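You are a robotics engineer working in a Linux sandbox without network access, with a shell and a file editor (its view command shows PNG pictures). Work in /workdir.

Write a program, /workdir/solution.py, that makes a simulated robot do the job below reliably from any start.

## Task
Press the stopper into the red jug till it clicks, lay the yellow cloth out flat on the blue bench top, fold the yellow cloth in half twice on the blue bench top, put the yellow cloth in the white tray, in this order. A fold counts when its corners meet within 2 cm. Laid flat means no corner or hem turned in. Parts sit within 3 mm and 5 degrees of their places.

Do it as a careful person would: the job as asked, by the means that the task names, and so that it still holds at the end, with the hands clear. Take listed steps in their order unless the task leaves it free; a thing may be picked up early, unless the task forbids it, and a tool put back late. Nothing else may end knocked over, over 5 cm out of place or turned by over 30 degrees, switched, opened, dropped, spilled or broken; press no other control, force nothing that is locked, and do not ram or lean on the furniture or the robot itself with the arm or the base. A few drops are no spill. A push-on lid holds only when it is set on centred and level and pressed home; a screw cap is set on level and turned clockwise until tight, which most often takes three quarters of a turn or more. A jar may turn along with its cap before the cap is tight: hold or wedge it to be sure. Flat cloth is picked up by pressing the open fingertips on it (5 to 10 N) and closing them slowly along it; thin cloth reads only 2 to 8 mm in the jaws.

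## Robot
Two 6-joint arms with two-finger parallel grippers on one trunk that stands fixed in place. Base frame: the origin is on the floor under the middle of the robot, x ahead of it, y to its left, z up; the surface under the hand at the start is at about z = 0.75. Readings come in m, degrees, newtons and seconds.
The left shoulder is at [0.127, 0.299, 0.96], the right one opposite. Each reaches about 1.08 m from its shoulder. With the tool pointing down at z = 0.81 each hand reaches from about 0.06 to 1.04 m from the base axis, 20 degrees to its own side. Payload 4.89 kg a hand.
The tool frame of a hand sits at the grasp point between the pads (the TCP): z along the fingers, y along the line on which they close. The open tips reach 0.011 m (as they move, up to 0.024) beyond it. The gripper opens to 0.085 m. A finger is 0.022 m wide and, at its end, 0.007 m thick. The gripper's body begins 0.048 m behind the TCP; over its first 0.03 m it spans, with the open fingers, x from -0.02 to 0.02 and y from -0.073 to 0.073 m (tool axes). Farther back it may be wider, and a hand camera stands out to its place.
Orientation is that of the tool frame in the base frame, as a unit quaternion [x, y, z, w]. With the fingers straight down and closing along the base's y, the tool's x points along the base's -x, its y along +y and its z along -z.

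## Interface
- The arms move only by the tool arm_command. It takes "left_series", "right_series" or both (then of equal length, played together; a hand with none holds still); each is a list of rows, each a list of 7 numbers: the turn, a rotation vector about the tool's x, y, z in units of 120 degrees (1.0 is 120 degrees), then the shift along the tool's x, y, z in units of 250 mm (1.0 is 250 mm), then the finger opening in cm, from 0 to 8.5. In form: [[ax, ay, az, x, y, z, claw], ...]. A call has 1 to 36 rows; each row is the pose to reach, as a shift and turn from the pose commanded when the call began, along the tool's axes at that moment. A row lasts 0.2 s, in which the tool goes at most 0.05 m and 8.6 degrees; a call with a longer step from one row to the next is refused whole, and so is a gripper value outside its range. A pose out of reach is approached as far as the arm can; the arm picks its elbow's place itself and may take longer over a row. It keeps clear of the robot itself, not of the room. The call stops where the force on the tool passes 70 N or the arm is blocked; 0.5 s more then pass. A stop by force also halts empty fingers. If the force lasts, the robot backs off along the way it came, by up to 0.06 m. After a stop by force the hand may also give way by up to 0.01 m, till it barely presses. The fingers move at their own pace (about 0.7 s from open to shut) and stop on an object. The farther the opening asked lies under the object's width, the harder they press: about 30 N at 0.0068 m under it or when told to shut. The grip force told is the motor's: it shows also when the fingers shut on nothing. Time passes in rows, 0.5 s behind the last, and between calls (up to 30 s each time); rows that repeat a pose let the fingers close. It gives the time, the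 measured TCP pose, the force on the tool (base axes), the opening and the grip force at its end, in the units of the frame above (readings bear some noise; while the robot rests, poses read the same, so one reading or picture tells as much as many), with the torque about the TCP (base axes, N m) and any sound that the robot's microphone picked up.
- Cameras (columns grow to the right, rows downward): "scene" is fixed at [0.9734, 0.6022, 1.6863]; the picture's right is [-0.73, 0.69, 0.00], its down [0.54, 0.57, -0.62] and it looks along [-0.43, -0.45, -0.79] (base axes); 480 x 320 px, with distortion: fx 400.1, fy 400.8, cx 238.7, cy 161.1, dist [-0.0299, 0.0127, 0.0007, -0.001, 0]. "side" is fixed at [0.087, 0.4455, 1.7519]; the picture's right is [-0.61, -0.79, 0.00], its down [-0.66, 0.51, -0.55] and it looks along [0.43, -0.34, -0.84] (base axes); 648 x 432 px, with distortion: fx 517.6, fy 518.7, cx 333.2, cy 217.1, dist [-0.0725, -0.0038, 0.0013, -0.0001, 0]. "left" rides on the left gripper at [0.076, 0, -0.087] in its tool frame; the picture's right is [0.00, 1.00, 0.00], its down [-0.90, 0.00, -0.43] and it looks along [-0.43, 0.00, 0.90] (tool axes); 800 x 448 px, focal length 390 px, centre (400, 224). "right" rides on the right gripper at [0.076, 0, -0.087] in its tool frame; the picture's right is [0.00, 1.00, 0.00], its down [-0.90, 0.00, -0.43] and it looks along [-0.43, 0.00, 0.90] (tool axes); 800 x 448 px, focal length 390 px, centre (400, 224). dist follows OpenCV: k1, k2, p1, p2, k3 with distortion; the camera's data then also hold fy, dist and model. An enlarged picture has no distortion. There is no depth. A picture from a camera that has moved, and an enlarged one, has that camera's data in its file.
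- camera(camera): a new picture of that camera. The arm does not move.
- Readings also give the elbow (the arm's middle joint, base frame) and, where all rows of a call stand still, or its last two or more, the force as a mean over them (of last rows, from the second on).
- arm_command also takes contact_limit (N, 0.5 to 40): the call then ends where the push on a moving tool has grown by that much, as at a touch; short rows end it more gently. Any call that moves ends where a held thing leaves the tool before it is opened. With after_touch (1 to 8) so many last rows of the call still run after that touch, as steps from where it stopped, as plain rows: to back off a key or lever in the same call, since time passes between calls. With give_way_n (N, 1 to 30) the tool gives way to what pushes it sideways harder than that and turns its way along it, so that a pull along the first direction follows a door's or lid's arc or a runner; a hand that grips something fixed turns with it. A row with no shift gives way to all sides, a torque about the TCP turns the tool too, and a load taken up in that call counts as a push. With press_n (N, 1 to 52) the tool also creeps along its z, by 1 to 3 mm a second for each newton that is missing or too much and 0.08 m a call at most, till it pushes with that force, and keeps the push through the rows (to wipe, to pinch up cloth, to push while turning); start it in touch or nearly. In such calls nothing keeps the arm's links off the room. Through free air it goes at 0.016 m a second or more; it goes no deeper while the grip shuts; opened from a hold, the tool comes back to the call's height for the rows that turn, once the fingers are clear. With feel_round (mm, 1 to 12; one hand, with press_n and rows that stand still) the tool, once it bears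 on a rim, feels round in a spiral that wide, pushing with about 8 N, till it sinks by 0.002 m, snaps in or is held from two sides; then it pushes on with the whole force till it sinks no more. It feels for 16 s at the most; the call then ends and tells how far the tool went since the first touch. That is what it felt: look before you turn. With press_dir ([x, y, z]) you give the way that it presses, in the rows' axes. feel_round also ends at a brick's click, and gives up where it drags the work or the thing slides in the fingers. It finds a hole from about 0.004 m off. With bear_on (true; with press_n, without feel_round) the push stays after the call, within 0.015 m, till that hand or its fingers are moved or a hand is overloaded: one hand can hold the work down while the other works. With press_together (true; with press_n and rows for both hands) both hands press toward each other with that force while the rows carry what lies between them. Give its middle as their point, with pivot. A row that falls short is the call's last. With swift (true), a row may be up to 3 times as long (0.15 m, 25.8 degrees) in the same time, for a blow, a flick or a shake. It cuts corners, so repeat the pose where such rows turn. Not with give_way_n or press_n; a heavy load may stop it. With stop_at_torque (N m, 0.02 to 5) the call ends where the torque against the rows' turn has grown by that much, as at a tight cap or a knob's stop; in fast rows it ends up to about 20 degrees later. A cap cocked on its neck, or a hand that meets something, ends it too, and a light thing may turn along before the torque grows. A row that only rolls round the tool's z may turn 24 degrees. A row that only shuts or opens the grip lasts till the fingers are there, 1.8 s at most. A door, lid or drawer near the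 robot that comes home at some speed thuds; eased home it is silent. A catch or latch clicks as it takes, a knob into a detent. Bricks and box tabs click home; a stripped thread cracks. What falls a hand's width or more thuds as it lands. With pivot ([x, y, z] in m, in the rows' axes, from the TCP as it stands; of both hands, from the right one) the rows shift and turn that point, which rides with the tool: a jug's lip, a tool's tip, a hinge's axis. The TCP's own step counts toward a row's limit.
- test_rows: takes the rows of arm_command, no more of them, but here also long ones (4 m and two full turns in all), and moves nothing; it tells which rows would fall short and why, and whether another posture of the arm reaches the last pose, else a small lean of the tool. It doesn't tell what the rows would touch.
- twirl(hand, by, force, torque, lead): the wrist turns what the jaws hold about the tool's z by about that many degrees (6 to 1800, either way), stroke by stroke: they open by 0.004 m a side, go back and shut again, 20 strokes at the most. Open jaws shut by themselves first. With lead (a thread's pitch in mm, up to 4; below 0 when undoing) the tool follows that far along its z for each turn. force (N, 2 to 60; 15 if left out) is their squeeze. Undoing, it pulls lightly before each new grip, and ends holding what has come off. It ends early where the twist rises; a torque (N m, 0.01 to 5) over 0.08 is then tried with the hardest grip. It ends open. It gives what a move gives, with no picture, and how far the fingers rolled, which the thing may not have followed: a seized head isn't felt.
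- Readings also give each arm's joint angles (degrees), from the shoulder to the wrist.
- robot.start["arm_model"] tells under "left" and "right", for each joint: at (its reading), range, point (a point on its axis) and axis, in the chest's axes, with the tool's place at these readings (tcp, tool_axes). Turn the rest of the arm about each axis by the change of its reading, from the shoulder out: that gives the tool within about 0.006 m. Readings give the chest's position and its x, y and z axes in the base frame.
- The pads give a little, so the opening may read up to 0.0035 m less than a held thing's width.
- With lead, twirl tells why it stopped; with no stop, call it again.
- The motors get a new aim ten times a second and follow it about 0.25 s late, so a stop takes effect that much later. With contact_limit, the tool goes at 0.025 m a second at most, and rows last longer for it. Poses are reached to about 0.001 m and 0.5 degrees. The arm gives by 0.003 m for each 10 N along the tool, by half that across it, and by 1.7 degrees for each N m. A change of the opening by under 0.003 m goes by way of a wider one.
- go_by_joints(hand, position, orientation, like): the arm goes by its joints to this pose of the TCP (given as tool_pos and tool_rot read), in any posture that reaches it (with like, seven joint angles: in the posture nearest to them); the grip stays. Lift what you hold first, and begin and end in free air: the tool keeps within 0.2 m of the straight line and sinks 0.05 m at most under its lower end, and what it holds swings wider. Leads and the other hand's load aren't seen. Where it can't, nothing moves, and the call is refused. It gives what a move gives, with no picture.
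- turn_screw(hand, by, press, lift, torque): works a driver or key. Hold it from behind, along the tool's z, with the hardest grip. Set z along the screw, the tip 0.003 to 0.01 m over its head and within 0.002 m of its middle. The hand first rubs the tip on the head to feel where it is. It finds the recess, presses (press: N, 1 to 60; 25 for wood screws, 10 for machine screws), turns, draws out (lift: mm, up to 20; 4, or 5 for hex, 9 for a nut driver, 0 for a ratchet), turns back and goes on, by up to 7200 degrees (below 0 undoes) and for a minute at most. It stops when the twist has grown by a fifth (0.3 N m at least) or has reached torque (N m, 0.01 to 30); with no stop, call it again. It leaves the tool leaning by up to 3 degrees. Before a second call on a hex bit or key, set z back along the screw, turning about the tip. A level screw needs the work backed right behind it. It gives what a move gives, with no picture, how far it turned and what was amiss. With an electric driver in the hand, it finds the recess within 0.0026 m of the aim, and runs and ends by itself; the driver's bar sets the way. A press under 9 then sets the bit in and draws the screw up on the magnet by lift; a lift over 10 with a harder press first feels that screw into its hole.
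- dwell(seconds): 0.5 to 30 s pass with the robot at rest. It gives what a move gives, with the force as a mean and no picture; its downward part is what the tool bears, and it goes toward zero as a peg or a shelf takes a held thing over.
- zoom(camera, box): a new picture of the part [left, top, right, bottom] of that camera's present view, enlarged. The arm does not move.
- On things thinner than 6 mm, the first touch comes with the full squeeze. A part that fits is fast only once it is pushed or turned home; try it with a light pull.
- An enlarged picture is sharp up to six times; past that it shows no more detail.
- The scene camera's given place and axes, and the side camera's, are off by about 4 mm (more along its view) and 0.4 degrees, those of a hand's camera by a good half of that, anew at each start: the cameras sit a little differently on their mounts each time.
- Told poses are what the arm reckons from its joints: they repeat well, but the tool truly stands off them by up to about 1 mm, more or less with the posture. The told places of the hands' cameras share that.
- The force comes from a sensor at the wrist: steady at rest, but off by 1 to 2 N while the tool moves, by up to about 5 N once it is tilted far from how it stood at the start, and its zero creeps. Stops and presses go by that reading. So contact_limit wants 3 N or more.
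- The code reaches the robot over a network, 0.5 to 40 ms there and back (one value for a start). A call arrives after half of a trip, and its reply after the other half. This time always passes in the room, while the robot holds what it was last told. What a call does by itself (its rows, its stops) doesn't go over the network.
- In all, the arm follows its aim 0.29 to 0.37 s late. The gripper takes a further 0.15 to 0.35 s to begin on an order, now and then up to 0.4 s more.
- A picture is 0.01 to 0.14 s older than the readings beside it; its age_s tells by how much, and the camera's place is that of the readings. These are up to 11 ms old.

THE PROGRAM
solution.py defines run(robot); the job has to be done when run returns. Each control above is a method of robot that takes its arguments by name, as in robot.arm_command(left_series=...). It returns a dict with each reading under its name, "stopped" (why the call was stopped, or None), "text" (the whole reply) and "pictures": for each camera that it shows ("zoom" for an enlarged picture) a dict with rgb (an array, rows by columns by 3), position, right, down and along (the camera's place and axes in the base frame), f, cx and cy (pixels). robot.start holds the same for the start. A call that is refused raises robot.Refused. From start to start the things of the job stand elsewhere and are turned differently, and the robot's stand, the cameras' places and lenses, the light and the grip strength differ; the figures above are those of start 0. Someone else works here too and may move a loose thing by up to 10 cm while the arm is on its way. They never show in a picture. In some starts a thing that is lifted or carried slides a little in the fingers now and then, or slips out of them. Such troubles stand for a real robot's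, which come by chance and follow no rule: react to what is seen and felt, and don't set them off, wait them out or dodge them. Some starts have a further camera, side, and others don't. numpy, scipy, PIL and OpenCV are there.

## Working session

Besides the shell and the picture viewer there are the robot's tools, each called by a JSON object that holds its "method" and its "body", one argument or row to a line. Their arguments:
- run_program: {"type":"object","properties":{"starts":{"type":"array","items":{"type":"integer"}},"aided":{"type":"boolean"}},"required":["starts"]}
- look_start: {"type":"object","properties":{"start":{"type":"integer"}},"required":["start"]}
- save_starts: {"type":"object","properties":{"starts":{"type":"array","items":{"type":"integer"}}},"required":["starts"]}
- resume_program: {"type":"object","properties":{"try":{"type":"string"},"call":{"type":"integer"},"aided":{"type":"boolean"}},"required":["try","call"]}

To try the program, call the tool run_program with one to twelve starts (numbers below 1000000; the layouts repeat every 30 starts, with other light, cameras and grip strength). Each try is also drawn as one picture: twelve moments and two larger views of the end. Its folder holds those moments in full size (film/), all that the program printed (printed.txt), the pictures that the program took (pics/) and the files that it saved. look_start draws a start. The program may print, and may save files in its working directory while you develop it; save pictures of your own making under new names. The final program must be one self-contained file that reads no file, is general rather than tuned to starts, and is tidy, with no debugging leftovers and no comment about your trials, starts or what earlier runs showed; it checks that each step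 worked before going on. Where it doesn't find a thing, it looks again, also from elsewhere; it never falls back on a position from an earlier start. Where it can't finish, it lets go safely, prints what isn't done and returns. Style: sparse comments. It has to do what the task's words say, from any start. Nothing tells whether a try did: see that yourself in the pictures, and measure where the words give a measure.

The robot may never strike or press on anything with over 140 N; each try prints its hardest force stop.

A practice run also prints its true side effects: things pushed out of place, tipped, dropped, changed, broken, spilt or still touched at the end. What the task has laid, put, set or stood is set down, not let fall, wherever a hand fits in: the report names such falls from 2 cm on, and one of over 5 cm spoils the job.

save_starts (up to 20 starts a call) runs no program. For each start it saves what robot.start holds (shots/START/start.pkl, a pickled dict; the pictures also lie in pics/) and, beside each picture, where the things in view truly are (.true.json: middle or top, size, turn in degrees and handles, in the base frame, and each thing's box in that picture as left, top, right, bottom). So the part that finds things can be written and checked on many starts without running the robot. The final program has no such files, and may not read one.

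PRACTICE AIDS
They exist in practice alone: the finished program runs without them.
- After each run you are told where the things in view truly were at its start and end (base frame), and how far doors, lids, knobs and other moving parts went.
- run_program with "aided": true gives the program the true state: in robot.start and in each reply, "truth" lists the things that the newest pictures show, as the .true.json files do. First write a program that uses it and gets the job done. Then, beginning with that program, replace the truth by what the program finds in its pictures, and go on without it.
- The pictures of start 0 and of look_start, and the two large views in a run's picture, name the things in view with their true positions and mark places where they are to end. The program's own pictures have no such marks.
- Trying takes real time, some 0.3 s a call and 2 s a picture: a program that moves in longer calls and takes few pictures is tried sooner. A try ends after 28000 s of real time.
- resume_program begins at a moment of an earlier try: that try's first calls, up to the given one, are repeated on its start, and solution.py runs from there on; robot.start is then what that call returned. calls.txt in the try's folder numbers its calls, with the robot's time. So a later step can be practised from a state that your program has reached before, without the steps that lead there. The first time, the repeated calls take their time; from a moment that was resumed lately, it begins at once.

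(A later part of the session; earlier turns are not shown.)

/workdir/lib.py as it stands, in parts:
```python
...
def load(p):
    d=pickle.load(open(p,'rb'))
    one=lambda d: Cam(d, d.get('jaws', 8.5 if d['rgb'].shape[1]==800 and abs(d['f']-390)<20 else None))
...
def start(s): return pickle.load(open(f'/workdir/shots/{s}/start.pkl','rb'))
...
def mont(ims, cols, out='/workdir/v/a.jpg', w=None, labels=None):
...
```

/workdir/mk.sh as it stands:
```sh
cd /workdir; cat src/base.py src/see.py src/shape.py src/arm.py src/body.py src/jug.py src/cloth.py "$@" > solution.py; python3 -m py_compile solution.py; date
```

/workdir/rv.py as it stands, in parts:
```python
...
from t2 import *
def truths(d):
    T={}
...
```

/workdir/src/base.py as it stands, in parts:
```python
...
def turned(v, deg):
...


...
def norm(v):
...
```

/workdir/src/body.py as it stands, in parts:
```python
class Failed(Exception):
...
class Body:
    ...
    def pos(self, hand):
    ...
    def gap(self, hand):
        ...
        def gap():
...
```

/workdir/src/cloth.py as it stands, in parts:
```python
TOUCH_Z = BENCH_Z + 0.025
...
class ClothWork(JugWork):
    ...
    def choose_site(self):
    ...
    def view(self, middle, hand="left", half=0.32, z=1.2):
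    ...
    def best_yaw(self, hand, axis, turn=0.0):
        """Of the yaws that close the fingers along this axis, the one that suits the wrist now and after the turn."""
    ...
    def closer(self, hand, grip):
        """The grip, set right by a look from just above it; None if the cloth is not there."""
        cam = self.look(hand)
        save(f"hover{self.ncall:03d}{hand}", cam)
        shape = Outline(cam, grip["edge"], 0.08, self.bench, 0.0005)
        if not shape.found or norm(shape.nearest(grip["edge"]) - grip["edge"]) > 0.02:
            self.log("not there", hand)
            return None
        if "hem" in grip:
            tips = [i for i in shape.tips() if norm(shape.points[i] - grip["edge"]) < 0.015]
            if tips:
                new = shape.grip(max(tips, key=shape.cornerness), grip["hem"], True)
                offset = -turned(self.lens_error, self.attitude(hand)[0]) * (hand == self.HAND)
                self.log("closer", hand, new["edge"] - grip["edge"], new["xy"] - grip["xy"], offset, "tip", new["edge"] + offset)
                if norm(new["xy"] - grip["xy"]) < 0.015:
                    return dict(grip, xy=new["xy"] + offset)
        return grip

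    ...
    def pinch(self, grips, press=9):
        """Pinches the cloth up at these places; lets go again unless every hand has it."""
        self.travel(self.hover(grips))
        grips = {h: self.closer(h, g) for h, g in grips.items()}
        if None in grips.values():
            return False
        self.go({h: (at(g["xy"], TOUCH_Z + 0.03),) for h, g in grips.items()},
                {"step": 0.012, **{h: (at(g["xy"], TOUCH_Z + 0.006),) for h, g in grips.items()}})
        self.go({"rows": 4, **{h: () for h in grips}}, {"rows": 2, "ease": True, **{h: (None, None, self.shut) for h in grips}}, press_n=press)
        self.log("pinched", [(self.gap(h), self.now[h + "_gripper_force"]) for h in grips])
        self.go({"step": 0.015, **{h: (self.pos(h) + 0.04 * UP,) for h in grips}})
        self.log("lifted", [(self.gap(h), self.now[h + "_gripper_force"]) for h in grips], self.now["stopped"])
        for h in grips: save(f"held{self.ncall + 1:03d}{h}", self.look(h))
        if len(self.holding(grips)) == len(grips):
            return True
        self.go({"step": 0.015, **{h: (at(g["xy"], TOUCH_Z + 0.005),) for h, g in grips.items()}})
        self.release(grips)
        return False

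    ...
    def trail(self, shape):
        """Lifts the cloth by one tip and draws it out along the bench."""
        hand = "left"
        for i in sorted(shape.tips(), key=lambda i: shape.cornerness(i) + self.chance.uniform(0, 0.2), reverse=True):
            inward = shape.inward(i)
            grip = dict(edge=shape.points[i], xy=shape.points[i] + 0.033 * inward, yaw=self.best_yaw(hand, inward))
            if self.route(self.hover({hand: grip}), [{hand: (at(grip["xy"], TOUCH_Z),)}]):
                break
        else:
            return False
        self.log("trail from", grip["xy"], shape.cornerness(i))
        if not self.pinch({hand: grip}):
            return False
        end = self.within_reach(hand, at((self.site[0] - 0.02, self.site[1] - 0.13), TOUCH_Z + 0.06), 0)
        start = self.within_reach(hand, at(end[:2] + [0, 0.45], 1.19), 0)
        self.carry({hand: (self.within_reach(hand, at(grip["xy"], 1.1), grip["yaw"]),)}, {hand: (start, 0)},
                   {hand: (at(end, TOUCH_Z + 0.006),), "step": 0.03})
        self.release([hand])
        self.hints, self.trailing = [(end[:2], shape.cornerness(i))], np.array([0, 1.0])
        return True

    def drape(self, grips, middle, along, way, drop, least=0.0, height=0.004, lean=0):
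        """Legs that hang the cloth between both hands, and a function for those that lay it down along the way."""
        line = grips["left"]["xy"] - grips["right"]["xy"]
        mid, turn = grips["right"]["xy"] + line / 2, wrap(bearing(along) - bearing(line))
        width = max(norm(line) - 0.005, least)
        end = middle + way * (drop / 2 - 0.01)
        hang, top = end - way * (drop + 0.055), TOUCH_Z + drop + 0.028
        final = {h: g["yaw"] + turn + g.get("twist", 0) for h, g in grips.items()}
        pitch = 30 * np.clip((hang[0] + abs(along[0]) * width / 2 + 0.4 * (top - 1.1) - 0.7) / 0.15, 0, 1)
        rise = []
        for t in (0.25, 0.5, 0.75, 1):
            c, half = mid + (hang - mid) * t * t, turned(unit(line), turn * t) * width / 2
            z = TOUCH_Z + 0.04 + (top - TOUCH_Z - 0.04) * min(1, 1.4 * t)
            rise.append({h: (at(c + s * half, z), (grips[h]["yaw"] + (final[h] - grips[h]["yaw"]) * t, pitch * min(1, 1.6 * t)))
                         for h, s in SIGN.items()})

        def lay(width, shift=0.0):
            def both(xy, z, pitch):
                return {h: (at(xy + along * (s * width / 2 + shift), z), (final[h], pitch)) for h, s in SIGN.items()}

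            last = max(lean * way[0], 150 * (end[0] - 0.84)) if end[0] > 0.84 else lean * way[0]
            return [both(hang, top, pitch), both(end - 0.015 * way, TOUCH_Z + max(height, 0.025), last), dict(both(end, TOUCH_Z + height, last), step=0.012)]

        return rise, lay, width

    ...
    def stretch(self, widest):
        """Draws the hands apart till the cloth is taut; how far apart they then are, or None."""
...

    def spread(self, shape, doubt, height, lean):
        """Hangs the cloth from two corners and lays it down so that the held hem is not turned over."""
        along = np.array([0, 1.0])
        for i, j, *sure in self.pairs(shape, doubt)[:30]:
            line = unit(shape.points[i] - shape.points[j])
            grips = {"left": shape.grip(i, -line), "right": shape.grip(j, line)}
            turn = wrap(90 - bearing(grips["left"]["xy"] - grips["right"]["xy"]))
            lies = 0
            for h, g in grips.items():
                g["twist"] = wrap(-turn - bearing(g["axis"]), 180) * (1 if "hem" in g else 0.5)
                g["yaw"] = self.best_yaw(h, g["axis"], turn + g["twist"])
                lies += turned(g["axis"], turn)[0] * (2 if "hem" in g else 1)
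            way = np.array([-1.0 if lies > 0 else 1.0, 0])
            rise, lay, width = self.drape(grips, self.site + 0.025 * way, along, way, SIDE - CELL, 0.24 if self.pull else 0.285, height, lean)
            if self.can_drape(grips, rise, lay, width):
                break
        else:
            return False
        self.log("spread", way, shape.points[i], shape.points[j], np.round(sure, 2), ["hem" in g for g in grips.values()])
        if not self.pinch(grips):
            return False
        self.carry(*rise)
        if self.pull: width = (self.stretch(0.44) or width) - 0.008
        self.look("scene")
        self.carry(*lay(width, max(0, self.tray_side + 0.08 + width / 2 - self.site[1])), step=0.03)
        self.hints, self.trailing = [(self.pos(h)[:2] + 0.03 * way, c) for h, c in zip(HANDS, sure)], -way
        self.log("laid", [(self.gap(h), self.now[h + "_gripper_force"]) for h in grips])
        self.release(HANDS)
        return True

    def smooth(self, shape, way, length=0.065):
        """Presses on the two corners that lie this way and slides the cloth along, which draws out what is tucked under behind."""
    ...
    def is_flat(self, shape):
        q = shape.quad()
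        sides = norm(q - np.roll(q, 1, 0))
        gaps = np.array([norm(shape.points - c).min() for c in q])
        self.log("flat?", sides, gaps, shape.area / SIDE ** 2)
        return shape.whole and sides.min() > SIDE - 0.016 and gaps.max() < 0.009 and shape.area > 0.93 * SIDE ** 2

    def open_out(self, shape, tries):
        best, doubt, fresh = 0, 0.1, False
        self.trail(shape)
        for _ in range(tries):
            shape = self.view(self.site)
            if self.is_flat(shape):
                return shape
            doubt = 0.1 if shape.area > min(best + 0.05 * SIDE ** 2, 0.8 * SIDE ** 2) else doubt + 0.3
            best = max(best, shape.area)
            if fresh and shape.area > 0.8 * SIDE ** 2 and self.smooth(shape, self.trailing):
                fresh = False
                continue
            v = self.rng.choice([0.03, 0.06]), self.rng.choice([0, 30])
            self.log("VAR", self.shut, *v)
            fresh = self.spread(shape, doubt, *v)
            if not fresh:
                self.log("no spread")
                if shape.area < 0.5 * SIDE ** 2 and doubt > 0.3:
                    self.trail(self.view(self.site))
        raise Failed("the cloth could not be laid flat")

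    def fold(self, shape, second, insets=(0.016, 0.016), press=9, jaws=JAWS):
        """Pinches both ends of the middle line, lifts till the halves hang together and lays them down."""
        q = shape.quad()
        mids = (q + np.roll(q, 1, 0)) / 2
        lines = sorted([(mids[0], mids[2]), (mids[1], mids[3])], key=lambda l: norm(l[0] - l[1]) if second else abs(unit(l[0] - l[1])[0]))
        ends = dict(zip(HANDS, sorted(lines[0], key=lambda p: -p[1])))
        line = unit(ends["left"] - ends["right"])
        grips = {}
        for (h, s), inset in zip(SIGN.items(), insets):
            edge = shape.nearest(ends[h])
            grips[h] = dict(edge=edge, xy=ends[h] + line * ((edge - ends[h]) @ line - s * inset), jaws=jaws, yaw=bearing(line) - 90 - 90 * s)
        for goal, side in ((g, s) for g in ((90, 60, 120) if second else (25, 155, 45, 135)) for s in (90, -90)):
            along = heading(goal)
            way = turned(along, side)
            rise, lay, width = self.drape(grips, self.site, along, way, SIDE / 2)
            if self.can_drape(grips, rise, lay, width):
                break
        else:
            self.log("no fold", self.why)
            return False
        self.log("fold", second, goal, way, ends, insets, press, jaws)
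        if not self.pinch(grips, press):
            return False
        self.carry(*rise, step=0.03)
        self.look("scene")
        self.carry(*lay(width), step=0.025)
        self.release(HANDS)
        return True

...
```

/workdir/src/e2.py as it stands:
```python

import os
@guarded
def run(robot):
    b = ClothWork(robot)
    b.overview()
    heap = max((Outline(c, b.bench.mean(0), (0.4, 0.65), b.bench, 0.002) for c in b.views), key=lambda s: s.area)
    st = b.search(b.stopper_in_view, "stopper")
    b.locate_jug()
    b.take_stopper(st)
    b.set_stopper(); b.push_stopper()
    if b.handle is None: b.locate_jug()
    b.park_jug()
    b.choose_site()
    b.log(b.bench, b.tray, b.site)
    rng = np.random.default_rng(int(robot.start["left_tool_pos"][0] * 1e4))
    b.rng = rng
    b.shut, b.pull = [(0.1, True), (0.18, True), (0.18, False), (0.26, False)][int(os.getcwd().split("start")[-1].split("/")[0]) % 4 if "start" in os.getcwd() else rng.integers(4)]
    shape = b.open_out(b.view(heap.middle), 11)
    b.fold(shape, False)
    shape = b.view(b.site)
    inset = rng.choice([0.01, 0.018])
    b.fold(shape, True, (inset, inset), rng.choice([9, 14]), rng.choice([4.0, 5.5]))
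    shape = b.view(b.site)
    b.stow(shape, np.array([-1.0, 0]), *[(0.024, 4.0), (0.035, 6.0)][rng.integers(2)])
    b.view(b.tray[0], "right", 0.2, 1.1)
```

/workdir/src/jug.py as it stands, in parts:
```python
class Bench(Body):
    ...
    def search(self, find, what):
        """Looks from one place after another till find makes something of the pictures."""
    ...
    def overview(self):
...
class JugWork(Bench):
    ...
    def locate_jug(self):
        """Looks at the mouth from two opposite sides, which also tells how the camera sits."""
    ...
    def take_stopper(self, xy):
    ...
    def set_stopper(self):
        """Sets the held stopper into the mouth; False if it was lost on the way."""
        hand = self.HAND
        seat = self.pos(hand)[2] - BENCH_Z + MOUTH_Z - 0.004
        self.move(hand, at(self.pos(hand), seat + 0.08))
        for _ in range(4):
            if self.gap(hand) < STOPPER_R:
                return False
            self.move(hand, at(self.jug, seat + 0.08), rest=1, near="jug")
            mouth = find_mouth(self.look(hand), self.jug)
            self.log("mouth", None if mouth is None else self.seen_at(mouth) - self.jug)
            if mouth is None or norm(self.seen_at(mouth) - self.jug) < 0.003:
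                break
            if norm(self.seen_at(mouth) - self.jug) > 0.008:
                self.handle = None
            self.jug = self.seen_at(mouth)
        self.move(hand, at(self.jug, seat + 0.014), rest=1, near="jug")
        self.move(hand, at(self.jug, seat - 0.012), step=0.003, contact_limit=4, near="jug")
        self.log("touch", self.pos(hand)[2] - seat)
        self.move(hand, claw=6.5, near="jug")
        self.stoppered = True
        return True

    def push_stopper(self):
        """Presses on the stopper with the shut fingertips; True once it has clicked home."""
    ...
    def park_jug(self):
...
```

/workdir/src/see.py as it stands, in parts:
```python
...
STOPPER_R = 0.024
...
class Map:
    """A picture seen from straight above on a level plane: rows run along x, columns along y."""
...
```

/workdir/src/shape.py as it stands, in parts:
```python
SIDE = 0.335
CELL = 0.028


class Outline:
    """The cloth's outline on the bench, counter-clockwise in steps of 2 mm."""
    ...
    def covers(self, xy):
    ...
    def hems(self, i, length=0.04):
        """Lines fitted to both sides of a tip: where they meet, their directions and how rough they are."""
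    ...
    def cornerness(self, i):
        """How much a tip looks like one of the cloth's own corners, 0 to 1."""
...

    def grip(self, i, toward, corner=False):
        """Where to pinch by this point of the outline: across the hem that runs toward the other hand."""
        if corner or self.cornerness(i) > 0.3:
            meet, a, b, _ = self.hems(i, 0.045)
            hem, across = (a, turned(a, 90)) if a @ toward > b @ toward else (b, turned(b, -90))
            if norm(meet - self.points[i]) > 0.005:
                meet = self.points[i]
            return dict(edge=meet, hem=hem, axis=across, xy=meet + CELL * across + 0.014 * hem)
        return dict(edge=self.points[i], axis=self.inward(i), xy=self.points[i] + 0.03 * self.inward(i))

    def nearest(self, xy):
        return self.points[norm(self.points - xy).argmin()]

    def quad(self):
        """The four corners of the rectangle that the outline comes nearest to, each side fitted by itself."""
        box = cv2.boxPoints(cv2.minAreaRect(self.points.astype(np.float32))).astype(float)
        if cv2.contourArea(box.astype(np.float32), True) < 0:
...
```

```bash
cd /workdir && cp -r src src_c3 && python3 - <<'E'
import re
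s=open('src/shape.py').read()
old=s[s.index("    def grip(self, i, toward"):s.index("    def nearest")]
new='''    def grip(self, i, toward, corner=False):
        """Where to pinch by this point of the outline: across the hem that runs toward the other hand."""
        if corner or self.cornerness(i) > 0.3:
            meet, a, b, _ = self.hems(i, 0.045)
            hem, across = (a, turned(a, 90)) if a @ toward > b @ toward else (b, turned(b, -90))
            if norm(meet - self.points[i]) > 0.005:
                meet = self.points[i]
            for along in V["along"] + np.arange(0, 0.04, 0.005):
                xy = meet + V["flap"] * across + along * hem
                if self.covers([xy - 0.008 * hem + d * across for d in (-0.015, 0, 0.015)]).all():
                    return dict(edge=meet, hem=hem, axis=across, xy=xy, inset=along)
        inward = self.inward(i, 0.04)
        depth = next((d for d in (0.055, 0.04) if self.covers(self.points[i] + (d + 0.015) * inward)[0]), 0.03)
        return dict(edge=self.points[i], axis=inward, xy=self.points[i] + depth * inward)

'''
s=s.replace(old,new).replace("CELL = 0.028\n","V = dict(flap=0.056, along=0.014, tent=True)\n")
open('src/shape.py','w').write(s)
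s=open('src/cloth.py').read()
s=s.replace('''            inward = shape.inward(i)
            grip = dict(edge=shape.points[i], xy=shape.points[i] + 0.033 * inward, yaw=self.best_yaw(hand, inward))
''','''            inward = shape.inward(i, 0.04)
            grip = dict(edge=shape.points[i], xy=shape.points[i] + 0.065 * inward, yaw=self.best_yaw(hand, inward))
            if not shape.covers([grip["xy"] + d * inward for d in (-0.02, 0, 0.02)]).all():
                continue
''')
s=s.replace('''                if norm(new["xy"] - grip["xy"]) < 0.015:''','''                if "hem" in new and norm(new["xy"] - grip["xy"]) < 0.015:''')
s=s.replace("shape = Outline(cam, grip[\"edge\"], 0.08, self.bench, 0.0005)","shape = Outline(cam, grip[\"edge\"], 0.1, self.bench, 0.0005)")
s=s.replace("def drape(self, grips, middle, along, way, drop, least=0.0, height=0.004, lean=0):","def drape(self, grips, middle, along, way, drop, least=0.0, flap=0.0):")
old=s[s.index("            last = max(lean * way[0]"):s.index("        return rise, lay, width")]
new='''            last = max(0, 150 * (end[0] - 0.84))
            if not flap:
                return [both(hang, top, pitch), both(end - 0.015 * way, TOUCH_Z + 0.025, last), dict(both(end, TOUCH_Z + 0.004, last), step=0.012)]
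            legs = [both(hang, top, pitch), both(end - 0.03 * way, TOUCH_Z + flap + 0.01, last), dict(both(end, TOUCH_Z + flap - 0.005, last), rest=2)]
            if V["tent"]:
                legs += [dict(both(end - d * way, TOUCH_Z + z, last), step=0.012) for d, z in ((0.006, flap - 0.028), (0.035, 0.006))]
            return legs

'''
s=s.replace(old,new)
s=s.replace("def spread(self, shape, doubt, height, lean):","def spread(self, shape, doubt):")
s=s.replace("self.drape(grips, self.site + 0.025 * way, along, way, SIDE - CELL, 0.24 if self.pull else 0.285, height, lean)",
 "self.drape(grips, self.site - 0.02 * way, along, way, SIDE - V['flap'], 0.2, V['flap'])")
s=s.replace("        if self.pull: width = (self.stretch(0.44) or width) - 0.008","        width = (self.stretch(0.44) or width) - 0.008")
s=s.replace("self.pos(h)[:2] + 0.03 * way, c)","self.pos(h)[:2] + 0.05 * way, c)")
old=s[s.index("    def open_out"):s.index("    def fold")]
new='''    def open_out(self, shape, tries):
        best, doubt, ways = 0, 0.1, []
        self.trail(shape)
        for _ in range(tries):
            shape = self.view(self.site)
            if self.is_flat(shape):
                return shape
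            doubt = 0.1 if shape.area > min(best + 0.05 * SIDE ** 2, 0.8 * SIDE ** 2) else doubt + 0.3
            best = max(best, shape.area)
            if ways and shape.area > 0.68 * SIDE ** 2 and self.smooth(shape, *ways.pop(0)):
                continue
            ways = []
            if self.spread(shape, doubt):
                ways = [(-self.trailing, 0.06), (self.trailing, 0.1)] if V["tent"] else [(self.trailing, 0.1)]
            else:
                self.log("no spread")
                if shape.area < 0.5 * SIDE ** 2 and doubt > 0.3:
                    self.trail(self.view(self.site))
        raise Failed("the cloth could not be laid flat")

'''
s=s.replace(old,new)
s=s.replace("self.shut","0.0")
s=s.replace("gaps.max() < 0.009","gaps.max() < 0.011")
open('src/cloth.py','w').write(s)
s=open('src/jug.py').read()
s=s.replace("if self.gap(hand) < STOPPER_R:","if self.gap(hand) < 2 * STOPPER_R - 0.006:")
open('src/jug.py','w').write(s)
open('src/e2.py','w').write('''
import os
@guarded
def run(robot):
    b = ClothWork(robot)
    n = int(os.getcwd().split("start")[-1].split("/")[0]) if "start" in os.getcwd() else int(robot.start["left_tool_pos"][0] * 1e4)
    V.update(along=(0.014, 0.04)[n % 2], tent=n % 3 > 0)
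    b.log("VAR", V["along"], "T" if V["tent"] else "D")
    b.overview()
    heap = max((Outline(c, b.bench.mean(0), (0.4, 0.65), b.bench, 0.002) for c in b.views), key=lambda s: s.area)
    st = b.search(b.stopper_in_view, "stopper")
    b.locate_jug()
    b.take_stopper(st)
    if b.set_stopper(): b.push_stopper()
    if b.handle is None: b.locate_jug()
    b.park_jug()
    b.choose_site()
    b.log(b.bench, b.tray, b.site)
    shape = b.open_out(b.view(heap.middle), 10)
    b.fold(shape, False)
    shape = b.view(b.site)
    b.fold(shape, True, (0.016, 0.016), 9, 5.5)
    shape = b.view(b.site)
''')
E
sh mk.sh src/dbg.py src/e2.py; cat fake.py t3.py | head -90; head -5 runs/015_start26/log.txt | cut -c1-200; grep -m2 VAR runs/015_start26/log.txt runs/015_start27/log.txt runs/015_start25/log.txt runs/015_start24/log.txt
```

```text
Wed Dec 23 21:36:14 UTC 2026
# kinematic stand-in for the robot with a flat renderer: checks motion code offline
import lib
from lib import *
class Fake:
    class Refused(Exception): pass
    def __init__(s, n):
        s.start=start(n); s.st={k:v for k,v in s.start.items() if k not in('pictures','arm_model')}; s.arms={h:Arm(s.start,h) for h in HANDS}; s.q={h:s.arms[h].at.copy() for h in HANDS}
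        s.T=things(n); s.st['stopped']=None; s.st['left_gripper_force']=s.st['right_gripper_force']=20; s.st['text']=''
        b=np.array(s.T['blue bench top']['top'][:2]); s.bench=np.array([b-[.345,.605],b+[.345,.605]]); s.tray=b+[-.13,-.32]
        s.cloth=np.array(s.T['yellow cloth']['corners'])[:,:2]
    def camera(s, camera):
        h=camera if camera in HANDS else 'left'
        R=Rotation.from_quat(s.st[h+'_tool_rot']); p=np.array(s.st[h+'_tool_pos'])
        pic=dict(position=p+R.apply([.076,0,-.087]),right=R.apply([0,1,0]),down=R.apply(unit([-.9,0,-.43])),along=R.apply(unit([-.43,0,.9])),f=390,cx=400,cy=224,rgb=np.full((448,800,3),60,np.uint8))
        cam=Cam(pic); px=np.dstack(np.meshgrid(np.arange(800),np.arange(448))).astype(float)
        xy=cam.on_plane(px,0.75)[...,:2]; im=pic['rgb']
        im[inside(xy,s.bench)]=(35,65,130)
        im[inside(cam.on_plane(px,0.782)[...,:2],np.array([s.tray-.115,s.tray+.115]))]=200
        m=np.zeros((2000,2000),np.uint8); cv2.fillPoly(m,[np.int32((s.cloth+[0,1])[:,::-1]*1000)],1)
        c=np.clip(((xy+[0,1])*1000).astype(int),0,1999); im[m[c[...,0],c[...,1]]>0]=(170,140,15)
        return dict(s.st,pictures={camera:pic})
    def arm_command(s, **a):
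        for h in HANDS:
            rows=a.get(h+'_series')
            if not rows: continue
            assert len(rows)<=36
            p0=np.array(s.st[h+'_tool_pos']); r0=Rotation.from_quat(s.st[h+'_tool_rot']); pp,rr=p0,r0
            if a.get('contact_limit'): rows=rows[:max(1,len(rows)//2)]
            for row in rows:
                p=p0+r0.apply(np.array(row[3:6])*0.25); r=r0*Rotation.from_rotvec(np.array(row[:3])*120,degrees=True)
                k=3 if a.get('swift') else 1
                assert norm(p-pp)<=0.05*k and np.degrees((rr.inv()*r).magnitude())<=8.6*k,(norm(p-pp),np.degrees((rr.inv()*r).magnitude()))
                pp,rr=p,r; q=s.arms[h].solve(p,r,s.q[h]); assert q is not None; s.q[h]=q
            s.st[h+'_tool_pos']=p.tolist(); s.st[h+'_tool_rot']=r.as_quat().tolist(); s.st[h+'_finger_gap']=max(row[6]/100,0.002)
            j=np.zeros(7); j[s.arms[h].keep]=np.degrees(s.q[h]); s.st[h+'_joint angles']=j.tolist()
        s.st['time']+=0.2*len(a.get('left_series') or a.get('right_series'))+0.5
        return dict(s.st,pictures={})
def program():
    G={}
    for f in 'base see shape arm body jug cloth'.split(): exec(compile(open(f'/workdir/src/{f}.py').read(),f+'.py','exec'),G)
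    G['save']=lambda *a:None; G['Body'].log=lambda *a:None; G['Body'].ncall=0
    return G
from fake import *
import traceback
G=program(); rng=np.random.default_rng(0)
LOG=[]
G['Body'].log=lambda s,*a: LOG.append(a) if a[0] in('fold','no fold') else None
for n in eval(sys.argv[1]):
    r=Fake(n); b=G['ClothWork'](r); k=n; LOG.clear(); b.shut=0.2; b.pull=n%2
    try:
        b.overview(); j=r.T['small red jug']; b.jug=np.array(j["centre"][:2]) + 0.0113 * heading(j["yaw"])
        b.travel({'left': (at(b.jug, JUG_TOP + 0.08), -90, 8.5), "right": b.aside("right")}); b.over_jug(b.jug,90)
        b.handle = j["yaw"] + 180
        b.park_jug()
        b.choose_site()
        out=[b.trail(b.view(r.cloth.mean(0)))]
        sq=np.array([[-1,-1],[1,-1],[1,1],[-1,1]])*0.1675
        r.cloth=b.site+turned(sq*[0.8,1],rng.uniform(-90,90))
        out.append(b.spread(b.view(b.site),0.1,0.03,30))
        r.cloth=b.site+sq
        for k in range(2): sh=b.view(b.site); out+=[b.is_flat(sh),b.spread(sh,0.1,0.06,30*(n%3>0))]; r.cloth=b.site-0.025*b.trailing+sq; out.append(b.smooth(b.view(b.site),b.trailing))
        r.cloth=b.site+turned(sq,rng.uniform(-8,8))
        out.append(b.fold(b.view(b.site),False)); goal=LOG[-1][2]
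        r.cloth=b.site+turned(sq*[1,0.48],goal)
        out.append(b.fold(b.view(b.site),True,(0.018,0.018)))
        r.cloth=b.site+sq*0.48
        out.append(b.stow(b.view(b.site),np.array([-1.,0]),0.035,6.0)); b.view(b.tray[0], "right", 0.2, 1.1)
        print(n,[int(o) for o in out],round(r.st['time']),[l[2] if l[0]=='fold' else str(l).replace('np.float64','')[:200] for l in LOG])
    except Exception as e: print(n,repr(e).replace('np.float64',''),[f.name+str(f.lineno) for f in traceback.extract_tb(e.__traceback__)][1:])
      c1 t2.1 {} l:7 p[0.6395 0.2704 1.1997] a[ -0. -22.   0.] f[-0.3  0.  -0.9] g0.0852 0.1 r:7 p[ 0.6402 -0.1403  1.1998] a[  0. -22.   0.] f[0.7 1.  0.4] g0.0852 0.1 
      c2 camera {'camera': 'left'}
      c3 camera {'camera': 'right'}
      c4 t6.5 {} l:15 p[0.496 0.211 1.031] a[-90.  -0.  -0.] f[0.2 0.4 0.1] g0.0852 0.0 r:15 p[ 0.4597 -0.4254  1.0609] a[-0.  0.  0.] f[0.8 0.4 0.1] g0.0852 0.0 
      c5 camera {'camera': 'left'}
runs/015_start26/log.txt:[80.8 104s c42] VAR 0.18 0.03 30
runs/015_start26/log.txt:[108.1 162s c57] VAR 0.18 0.06 30
runs/015_start25/log.txt:[75.5 107s c41] VAR 0.18 0.03 0
runs/015_start25/log.txt:[102.6 176s c57] VAR 0.18 0.06 0
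runs/015_start24/log.txt:[81.3 108s c41] VAR 0.1 0.06 0
runs/015_start24/log.txt:[112.6 190s c57] VAR 0.1 0.06 30
```

```bash
cd /workdir && sed -i 's/b.spread(b.view(b.site),0.1,0.03,30)/b.spread(b.view(b.site),0.1)/; s/b.spread(sh,0.1,0.06,30\*(n%3>0))\]; r.cloth=b.site-0.025\*b.trailing+sq; out.append(b.smooth(b.view(b.site),b.trailing))/b.spread(sh,0.1)]; r.cloth=b.site+0.02*b.trailing+sq; out.append(b.smooth(b.view(b.site),-b.trailing,0.06))/' t3.py && OMP_NUM_THREADS=1 python3 t3.py 0,6,8,5,3,9
```

```text
0 [1, 1, 1, 1, 1, 1, 1, 1, 1, 1, 1] 215 [25, 90]
6 [1, 1, 1, 1, 1, 1, 1, 1, 1, 1, 1] 216 [45, 90]
8 [1, 1, 1, 1, 1, 1, 1, 1, 1, 1, 1] 215 [25, 90]
5 [1, 1, 1, 1, 1, 1, 1, 1, 1, 1, 1] 214 [25, 90]
3 [1, 1, 1, 1, 1, 1, 1, 1, 1, 1, 1] 212 [25, 90]
9 [1, 1, 1, 1, 1, 1, 1, 1, 1, 1, 1] 214 [25, 90]
```

{"method": "run_program", "body": {
  "starts": [0,1,2,3,4,5,6,7,8,9,10,11],
  "aided": true
}}

```text
start 0: the program ran to its end; ended at 463 s after 236 calls; force stops 0; side effects: pressed on wallx+ with the arm or base; picture: runs/018_start0/film.png
truly, at the start (base frame, m): small red jug middle [0.506, 0.297, 0.842], turned -24.0 degrees; small black stopper middle [0.536, 0.52, 0.77], turned 71.0 degrees; yellow cloth middle [0.77, 0.302, 0.77], its own corners [[0.662, 0.349, 0.751], [0.74, 0.239, 0.751], [0.785, 0.164, 0.751], [0.836, 0.409, 0.753]], 33% lying open; blue bench top top [0.725, 0.03, 0.75], turned -90.0 degrees; tray top [0.595, -0.29, 0.754], turned -90.0 degrees; white tray middle [0.595, -0.29, 0.766], turned -90.0 degrees
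truly, at the end (base frame, m): small red jug middle [0.473, 0.299, 0.842], turned 2.0 degrees; small black stopper middle [0.485, 0.3, 0.931], turned 97.0 degrees; yellow cloth middle [0.709, 0.139, 0.758], its own corners [[0.769, 0.225, 0.751], [0.652, 0.158, 0.767], [0.496, 0.149, 0.758], [0.719, 0.226, 0.751]], 32% lying open; blue bench top top [0.725, 0.03, 0.75], turned -90.0 degrees; tray top [0.595, -0.29, 0.754], turned -90.0 degrees; white tray middle [0.595, -0.29, 0.766], turned -90.0 degrees
EXC

start 1: the program ran to its end; ended at 310 s after 157 calls; force stops 0; side effects: none; picture: runs/018_start1/film.png
truly, at the start (base frame, m): small red jug middle [0.47, 0.28, 0.842], turned -116.0 degrees; small black stopper middle [0.397, 0.397, 0.77], turned -97.0 degrees; yellow cloth middle [0.699, 0.327, 0.771], its own corners [[0.634, 0.38, 0.762], [0.683, 0.253, 0.751], [0.653, 0.251, 0.784], [0.736, 0.457, 0.751]], 25% lying open; blue bench top top [0.675, 0.03, 0.75], turned -90.0 degrees; tray top [0.545, -0.29, 0.754], turned -90.0 degrees; white tray middle [0.545, -0.29, 0.766], turned -90.0 degrees
truly, at the end (base frame, m): small red jug middle [0.403, 0.575, 0.842], turned -116.0 degrees; small black stopper middle [0.398, 0.565, 0.931], turned -89.0 degrees; yellow cloth middle [0.719, 0.101, 0.754], its own corners [[0.564, 0.276, 0.751], [0.825, 0.185, 0.752], [0.85, -0.062, 0.751], [0.565, -0.052, 0.755]], 82% lying open; blue bench top top [0.675, 0.03, 0.75], turned -90.0 degrees; tray top [0.545, -0.29, 0.754], turned -90.0 degrees; white tray middle [0.545, -0.29, 0.766], turned -90.0 degrees; box of wipes middle [0.955, -0.45, 0.785], turned -86.0 degrees
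EXC

start 2: the program ran to its end; ended at 310 s after 162 calls; force stops 0; side effects: none; picture: runs/018_start2/film.png
truly, at the start (base frame, m): small red jug middle [0.481, 0.068, 0.842], turned 80.0 degrees; small black stopper middle [0.53, 0.332, 0.77], turned -147.0 degrees; yellow cloth middle [0.635, 0.167, 0.77], its own corners [[0.55, 0.217, 0.751], [0.624, 0.102, 0.751], [0.615, 0.094, 0.767], [0.659, 0.27, 0.751]], 25% lying open; blue bench top top [0.675, -0.07, 0.75], turned -90.0 degrees; tray top [0.545, -0.39, 0.754], turned -90.0 degrees; white tray middle [0.545, -0.39, 0.766], turned -90.0 degrees
truly, at the end (base frame, m): small red jug middle [0.393, 0.458, 0.842], turned 80.0 degrees; small black stopper middle [0.395, 0.469, 0.931], turned -148.0 degrees; yellow cloth middle [0.655, -0.019, 0.754], its own corners [[0.545, -0.187, 0.751], [0.771, -0.155, 0.751], [0.8, 0.144, 0.758], [0.534, 0.141, 0.753]], 75% lying open; blue bench top top [0.675, -0.07, 0.75], turned -90.0 degrees; tray top [0.545, -0.39, 0.754], turned -90.0 degrees; white tray middle [0.545, -0.39, 0.766], turned -90.0 degrees
EXC

start 3: the program ran to its end; ended at 400 s after 205 calls; force stops 0; side effects: none; picture: runs/018_start3/film.png
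truly, at the start (base frame, m): small red jug middle [0.672, 0.066, 0.842], turned 89.0 degrees; small black stopper middle [0.701, 0.323, 0.77], turned -100.0 degrees; yellow cloth middle [0.805, 0.139, 0.772], its own corners [[0.71, 0.2, 0.751], [0.759, 0.05, 0.751], [0.747, 0.107, 0.787], [0.841, 0.222, 0.75]], 26% lying open; blue bench top top [0.825, -0.07, 0.75], turned -90.0 degrees; tray top [0.695, -0.39, 0.754], turned -90.0 degrees; white tray middle [0.695, -0.39, 0.766], turned -90.0 degrees
truly, at the end (base frame, m): small red jug middle [0.545, 0.454, 0.842], turned 89.0 degrees; small black stopper middle [0.545, 0.466, 0.931], turned -101.0 degrees; yellow cloth middle [0.662, -0.007, 0.763], its own corners [[0.695, -0.2, 0.751], [0.683, 0.027, 0.751], [0.583, 0.171, 0.754], [0.631, 0.017, 0.766]], 31% lying open; blue bench top top [0.825, -0.07, 0.75], turned -90.0 degrees; tray top [0.695, -0.39, 0.754], turned -90.0 degrees; white tray middle [0.695, -0.39, 0.766], turned -90.0 degrees
EXC

start 4: the program ran to its end; ended at 392 s after 186 calls; force stops 0; side effects: none; picture: runs/018_start4/film.png
truly, at the start (base frame, m): small red jug middle [0.713, 0.318, 0.842], turned 161.0 degrees; small black stopper middle [0.584, 0.43, 0.77], turned -160.0 degrees; yellow cloth middle [0.86, 0.235, 0.771], its own corners [[0.754, 0.224, 0.771], [0.849, 0.138, 0.753], [0.847, 0.182, 0.776], [0.891, 0.34, 0.751]], 27% lying open; blue bench top top [0.825, -0.07, 0.75], turned -90.0 degrees; tray top [0.695, -0.39, 0.754], turned -90.0 degrees
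truly, at the end (base frame, m): small red jug middle [0.55, 0.466, 0.842], turned 161.0 degrees; small black stopper middle [0.539, 0.469, 0.931], turned -161.0 degrees; yellow cloth middle [0.653, -0.01, 0.761], its own corners [[0.626, -0.169, 0.751], [0.698, 0.012, 0.751], [0.808, 0.116, 0.754], [0.55, 0.084, 0.751]], 41% lying open; blue bench top top [0.825, -0.07, 0.75], turned -90.0 degrees; tray top [0.695, -0.39, 0.754], turned -90.0 degrees; white tray middle [0.695, -0.39, 0.766], turned -90.0 degrees
EXC

start 5: the program ran to its end; ended at 437 s after 214 calls; force stops 0; side effects: none; picture: runs/018_start5/film.png
truly, at the start (base frame, m): small red jug middle [0.678, 0.033, 0.842], turned 25.0 degrees; small black stopper middle [0.772, 0.427, 0.77], turned 173.0 degrees; yellow cloth middle [0.845, 0.186, 0.77], its own corners [[0.754, 0.198, 0.764], [0.827, 0.108, 0.755], [0.825, 0.097, 0.758], [0.858, 0.249, 0.75]], 24% lying open; blue bench top top [0.825, -0.07, 0.75], turned -90.0 degrees; tray top [0.695, -0.39, 0.754], turned -90.0 degrees; white tray middle [0.695, -0.39, 0.766], turned -90.0 degrees
truly, at the end (base frame, m): small red jug middle [0.529, 0.465, 0.842], turned 25.0 degrees; small black stopper middle [0.539, 0.47, 0.931], turned 172.0 degrees; yellow cloth middle [0.679, 0.093, 0.758], its own corners [[0.555, 0.09, 0.757], [0.535, 0.167, 0.751], [0.616, 0.026, 0.763], [0.731, 0.141, 0.761]], 34% lying open; blue bench top top [0.825, -0.07, 0.75], turned -90.0 degrees; tray top [0.695, -0.39, 0.754], turned -90.0 degrees; white tray middle [0.695, -0.39, 0.766], turned -90.0 degrees
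EXC

start 6: the program ran to its end; ended at 357 s after 176 calls; force stops 0; side effects: none; picture: runs/018_start6/film.png
truly, at the start (base frame, m): small red jug middle [0.669, 0.186, 0.842], turned -144.0 degrees; small black stopper middle [0.664, 0.318, 0.77], turned 68.0 degrees; yellow cloth middle [0.877, 0.183, 0.767], its own corners [[0.78, 0.223, 0.751], [0.859, 0.107, 0.751], [0.866, 0.068, 0.78], [0.949, 0.268, 0.751]], 33% lying open; blue bench top top [0.875, -0.07, 0.75], turned -90.0 degrees; tray top [0.745, -0.39, 0.754], turned -90.0 degrees
truly, at the end (base frame, m): small red jug middle [0.599, 0.471, 0.842], turned -143.0 degrees; small black stopper middle [0.59, 0.464, 0.931], turned 79.0 degrees; yellow cloth middle [0.818, -0.003, 0.76], its own corners [[0.722, -0.079, 0.752], [0.793, 0.135, 0.752], [0.828, 0.085, 0.77], [0.868, -0.193, 0.751]], 54% lying open; blue bench top top [0.875, -0.07, 0.75], turned -90.0 degrees; tray top [0.745, -0.39, 0.754], turned -90.0 degrees; white tray middle [0.745, -0.39, 0.766], turned -90.0 degrees
EXC

start 7: the program ran to its end; ended at 442 s after 220 calls; force stops 0; side effects: none; picture: runs/018_start7/film.png
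truly, at the start (base frame, m): small red jug middle [0.455, 0.174, 0.842], turned -161.0 degrees; small black stopper middle [0.735, 0.471, 0.77], turned 144.0 degrees; yellow cloth middle [0.66, 0.233, 0.772], its own corners [[0.592, 0.285, 0.781], [0.602, 0.154, 0.771], [0.602, 0.213, 0.812], [0.71, 0.305, 0.753]], 26% lying open; blue bench top top [0.725, -0.02, 0.75], turned -90.0 degrees; tray top [0.595, -0.34, 0.754], turned -90.0 degrees; white tray middle [0.595, -0.34, 0.766], turned -90.0 degrees
truly, at the end (base frame, m): small red jug middle [0.45, 0.519, 0.842], turned -161.0 degrees; small black stopper middle [0.439, 0.515, 0.931], turned 146.0 degrees; yellow cloth middle [0.731, 0.034, 0.758], its own corners [[0.779, 0.264, 0.755], [0.594, 0.024, 0.77], [0.718, -0.173, 0.785], [0.69, 0.066, 0.753]], 38% lying open; blue bench top top [0.725, -0.02, 0.75], turned -90.0 degrees; tray top [0.595, -0.34, 0.754], turned -90.0 degrees; white tray middle [0.595, -0.34, 0.766], turned -90.0 degrees; box of wipes middle [1.005, -0.5, 0.785], turned -86.0 degrees
EXC

start 8: the program ran to its end; ended at 419 s after 193 calls; force stops 0; side effects: none; picture: runs/018_start8/film.png
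truly, at the start (base frame, m): small red jug middle [0.782, 0.146, 0.842], turned -175.0 degrees; small black stopper middle [0.782, 0.469, 0.77], turned 87.0 degrees; yellow cloth middle [0.901, 0.272, 0.77], its own corners [[0.805, 0.299, 0.753], [0.844, 0.18, 0.769], [0.933, 0.147, 0.751], [0.923, 0.368, 0.751]], 31% lying open; blue bench top top [0.875, 0.03, 0.75], turned -90.0 degrees; tray top [0.745, -0.29, 0.754], turned -90.0 degrees; white tray middle [0.745, -0.29, 0.766], turned -90.0 degrees
truly, at the end (base frame, m): small red jug middle [0.603, 0.565, 0.842], turned -175.0 degrees; small black stopper middle [0.591, 0.564, 0.931], turned 95.0 degrees; yellow cloth middle [0.72, 0.111, 0.76], its own corners [[0.72, -0.03, 0.751], [0.717, 0.05, 0.751], [0.708, 0.206, 0.751], [0.68, 0.205, 0.751]], 38% lying open; blue bench top top [0.875, 0.03, 0.75], turned -90.0 degrees; tray top [0.745, -0.29, 0.754], turned -90.0 degrees; white tray middle [0.745, -0.29, 0.766], turned -90.0 degrees
EXC

start 9: the program ran to its end; ended at 329 s after 169 calls; force stops 0; side effects: none; picture: runs/018_start9/film.png
truly, at the start (base frame, m): small red jug middle [0.456, 0.155, 0.842], turned -58.0 degrees; small black stopper middle [0.515, 0.283, 0.77], turned 6.0 degrees; yellow cloth middle [0.713, 0.253, 0.769], its own corners [[0.621, 0.269, 0.775], [0.671, 0.15, 0.77], [0.719, 0.153, 0.751], [0.721, 0.376, 0.751]], 27% lying open; blue bench top top [0.675, -0.02, 0.75], turned -90.0 degrees; tray top [0.545, -0.34, 0.754], turned -90.0 degrees; white tray middle [0.545, -0.34, 0.766], turned -90.0 degrees
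truly, at the end (base frame, m): small red jug middle [0.39, 0.528, 0.842], turned -58.0 degrees; small black stopper middle [0.396, 0.518, 0.931], turned 4.0 degrees; yellow cloth middle [0.595, 0.01, 0.751], its own corners [[0.756, 0.174, 0.758], [0.715, -0.1, 0.753], [0.429, -0.162, 0.752], [0.428, 0.172, 0.751]], 96% lying open; blue bench top top [0.675, -0.02, 0.75], turned -90.0 degrees; tray top [0.545, -0.34, 0.754], turned -90.0 degrees; white tray middle [0.545, -0.34, 0.766], turned -90.0 degrees
EXC

start 10: the program ran to its end; ended at 148 s after 80 calls; force stops 0; side effects: none; picture: runs/018_start10/film.png
truly, at the start (base frame, m): small red jug middle [0.387, 0.04, 0.842], turned -145.0 degrees; small black stopper middle [0.505, 0.129, 0.77], turned 48.0 degrees; yellow cloth middle [0.722, 0.178, 0.77], its own corners [[0.624, 0.197, 0.759], [0.664, 0.112, 0.751], [0.753, 0.042, 0.751], [0.742, 0.261, 0.751]], 31% lying open; blue bench top top [0.675, -0.12, 0.75], turned -90.0 degrees; tray top [0.545, -0.44, 0.754], turned -90.0 degrees; white tray middle [0.545, -0.44, 0.766], turned -90.0 degrees
truly, at the end (base frame, m): small red jug middle [0.399, 0.422, 0.842], turned -145.0 degrees; small black stopper middle [0.39, 0.415, 0.931], turned 48.0 degrees; yellow cloth middle [0.64, -0.026, 0.757], its own corners [[0.802, 0.12, 0.751], [0.672, -0.068, 0.751], [0.555, -0.16, 0.751], [0.583, 0.087, 0.751]], 45% lying open; blue bench top top [0.675, -0.12, 0.75], turned -90.0 degrees; tray top [0.545, -0.44, 0.754], turned -90.0 degrees
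EXC

start 11: the program ran to its end; ended at 304 s after 147 calls; force stops 0; side effects: none; picture: runs/018_start11/film.png
truly, at the start (base frame, m): small red jug middle [0.513, 0.199, 0.842], turned -65.0 degrees; small black stopper middle [0.487, 0.367, 0.77], turned -93.0 degrees; yellow cloth middle [0.747, 0.283, 0.772], its own corners [[0.653, 0.308, 0.771], [0.724, 0.211, 0.751], [0.699, 0.215, 0.778], [0.764, 0.384, 0.751]], 24% lying open; blue bench top top [0.725, -0.02, 0.75], turned -90.0 degrees; tray top [0.595, -0.34, 0.754], turned -90.0 degrees; white tray middle [0.595, -0.34, 0.766], turned -90.0 degrees
truly, at the end (base frame, m): small red jug middle [0.436, 0.525, 0.842], turned -65.0 degrees; small black stopper middle [0.441, 0.515, 0.931], turned -84.0 degrees; yellow cloth middle [0.662, 0.039, 0.758], its own corners [[0.719, -0.073, 0.751], [0.775, 0.0, 0.751], [0.738, 0.017, 0.751], [0.715, -0.05, 0.751]], 28% lying open; blue bench top top [0.725, -0.02, 0.75], turned -90.0 degrees; tray top [0.595, -0.34, 0.754], turned -90.0 degrees; white tray middle [0.595, -0.34, 0.766], turned -90.0 degrees
```

```bash
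cd /workdir && python3 rv2.py 018 12 160 1 && grep -h -E "Failed|Unsafe|Error" runs/018*/log.txt | grep -v raise | cut -c1-200; grep -v "^      c" runs/018_start0/log.txt | head -30 | cut -c1-200
```

```text
<run_path>.Failed: the cloth could not be laid flat
<run_path>.Failed: the cloth could not be laid flat
<run_path>.Unsafe: ('no clear way for the arm', ('gap', np.float64(0.005002492849192667), [np.float64(0.17506189190682017), np.float64(0.27710968008876485)], ((array([0.7867, 0.0592, 0.805 ]), array([
<run_path>.Failed: the cloth could not be laid flat
<run_path>.Failed: the cloth could not be laid flat
<run_path>.Failed: the cloth could not be laid flat
<run_path>.Failed: the cloth could not be laid flat
<run_path>.Failed: the cloth could not be laid flat
<run_path>.Failed: the cloth could not be laid flat
<run_path>.Failed: the cloth could not be laid flat
<run_path>.Failed: the cloth could not be laid flat
[0.0 0s c0] VAR 0.014 D
[30.9 29s c26] mouth [0.0005 0.    ]
[34.2 31s c28] touch 0.0007999999999999119
[41.5 36s c32] top 0.9751 True
[71.1 54s c41] jug down -0.0043000000000000815
[73.4 55s c42] [[ 0.325 -0.725]
 [ 1.06   0.64 ]] (array([ 0.598, -0.288]), array([0.119, 0.123]), 0.0, np.False_) [0.6675 0.085 ]
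[78.5 60s c46] view 0.31161505903319214 (True, array([0.8006, 0.2876]))
[78.5 60s c46] trail from [0.8165 0.2219] 0.9926180584747043
[91.0 77s c50] pinched [(0.0, 0.3)]
[92.2 79s c51] lifted [(0.0, 0.1)] None
[102.0 89s c59] view 0.3325729561149475 (False, array([0.802 , 0.3001]))
[102.0 89s c59] flat? [0.2372 0.0794 0.2651 0.2681] [0.0013 0.0132 0.0723 0.0273] 0.3325729561149475
[102.0 106s c59] no spread
[122.1 117s c63] view 0.3315125863221207 (False, array([0.8021, 0.3003]))
[122.1 117s c63] flat? [0.2374 0.0831 0.2585 0.263 ] [0.0015 0.0105 0.068  0.0271] 0.3315125863221207
[122.1 133s c63] no spread
[141.8 144s c67] view 0.33200267320115834 (False, array([0.8023, 0.3004]))
[141.8 144s c67] trail from [0.8218 0.2401] 0.5920218628649612
[154.7 163s c71] pinched [(0.002, 10.6)]
[156.0 166s c72] lifted [(0.002, 10.1)] None
[170.4 199s c78] view 0.37259968812653144 (True, array([0.656 , 0.1111]))
[170.4 199s c78] flat? [0.1588 0.3171 0.1235 0.353 ] [0.0145 0.0184 0.0212 0.0357] 0.37259968812653144
[170.4 199s c78] spread [1. 0.] [0.6895 0.2917] [ 0.6311 -0.0709] [0.99 0.41] [True, False]
[174.4 203s c80] closer left [0.0003 0.0007] [-0.0008  0.0019] [-0.0018  0.0025] tip [0.6887 0.296 ]
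[183.1 227s c83] pinched [(0.002, 5.5), (0.004, 6.4)]
[185.0 232s c84] lifted [(0.002, 5.2), (0.0016, 29.8)] None
[190.6 252s c88] taut stopped in row 9 (right hand): the force on the tool changed by as much as was asked; the commanded pose now lies on the row's line, as far along as the tool got 0.33430073287386
[194.9 265s c90] laid [(0.0016, 4.6), (0.0016, 29.8)]
[202.9 277s c96] view 0.4870750723991979 (True, array([0.7338, 0.0536]))
```

View /workdir/v/a.jpg

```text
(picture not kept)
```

```bash
cd /workdir && cat > t8.py <<'E'
from rv import *
# follow one own corner through a run: views and hovers
ims=[];L=[]
for run,n0,xy in eval(sys.argv[1]):
    d='runs/'+run; T=truths(d); C=np.array(T[n0]['own_corners']); k=(C[:,:2]@np.array(xy)).argmax()
    row=[]
    for f in sorted(glob.glob(d+'/view*.pkl')+glob.glob(d+'/hover*.pkl'),key=lambda f:''.join(c for c in os.path.basename(f) if c.isdigit())):
        n=int(''.join(c for c in os.path.basename(f) if c.isdigit())); t=T.get(n)
        if not t: continue
        p=np.array(t['own_corners'][k]); cam=load(f); hov='hover' in f
        if hov and norm(cam.pos[:2]-p[:2])>0.14: continue
        m=Map(cam,p,0.06,0.0005,0.755); im=np.ascontiguousarray(m.rgb.clip(0,255).astype(np.uint8))
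        cv2.drawMarker(im,(120,120),(255,0,255),cv2.MARKER_CROSS,8)
        row.append((im,f"{run[9:]} {'H' if hov else 'v'}{n} z{(p[2]-.75)*1000:.0f}"))
    row=row[:14]; row+=[(np.zeros_like(im),'')]*(14-len(row))
    ims+=[r[0] for r in row]; L+=[r[1] for r in row]
mont(ims,7,labels=L)
E
python3 t8.py "[('018_start1',107,(1,1)),('018_start2',125,(1,-1)),('018_start9',125,(1,-1))]"; for s in 1 2 9; do grep -E "\] (spread|trail)" runs/018_start$s/log.txt | cut -c1-150; echo; done
```

```text
[50.3 40s c32] trail from [0.7371 0.3905] 0.8083929572971743
[77.0 102s c43] spread [-1.  0.] [0.5211 0.094 ] [ 0.7261 -0.0499] [0.8 0. ] [True, False]
[110.2 194s c59] spread [-1.  0.] [0.5644 0.1975] [ 0.7128 -0.0567] [0.56 0.82] [False, True]
[146.9 284s c75] spread [1. 0.] [0.701  0.0697] [ 0.5597 -0.1136] [0.7  0.57] [False, False]
[208.3 389s c107] spread [-1.  0.] [0.4937 0.3105] [ 0.4131 -0.001 ] [0.84 0.89] [True, True]
[268.2 479s c137] spread [1. 0.] [0.8429 0.2073] [ 0.8499 -0.0798] [0.61 0.72] [True, True]

[49.3 37s c30] trail from [0.6057 0.1844] 0.5326578466162555
[80.7 126s c42] spread [1. 0.] [0.6649 0.0387] [ 0.6912 -0.176 ] [0.7  0.37] [False, False]
[113.2 214s c58] spread [-1.  0.] [0.5606 0.0678] [ 0.6559 -0.1791] [0.7  0.28] [True, False]
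[138.1 258s c71] spread [-1.  0.] [0.5492 0.0562] [ 0.6578 -0.1855] [0.83 0.79] [True, True]
[197.2 360s c101] spread [1. 0.] [0.8985 0.0843] [ 0.8326 -0.2167] [0.7 0. ] [True, False]
[257.7 448s c133] spread [-1.  0.] [0.4195 0.0896] [ 0.4512 -0.2342] [0.88 0.66] [True, True]
[281.4 483s c148] spread [-1.  0.] [0.4111 0.0871] [ 0.4479 -0.2318] [0.84 0.66] [True, True]

[53.7 41s c30] trail from [0.7395 0.3112] 0.9325502964124143
[80.1 97s c41] spread [-1.  0.] [0.5545 0.1437] [ 0.6747 -0.1077] [0.7  0.65] [False, False]
[112.7 178s c57] spread [1. 0.] [0.5193 0.2153] [ 0.7419 -0.0079] [0.49 0.98] [False, True]
[147.7 260s c75] spread [-1.  0.] [0.5688 0.002 ] [ 0.8152 -0.1545] [0.7  0.68] [True, True]
[195.2 357s c99] spread [1. 0.] [0.9048 0.1819] [ 0.8554 -0.0938] [0.81 0.  ] [True, False]
[241.8 438s c125] spread [-1.  0.] [0.4236 0.1577] [ 0.4297 -0.1747] [0.7  0.87] [True, True]
[286.9 509s c147] spread [1. 0.] [0.9109 0.203 ] [ 0.9108 -0.0776] [0.78 0.  ] [True, False]
```

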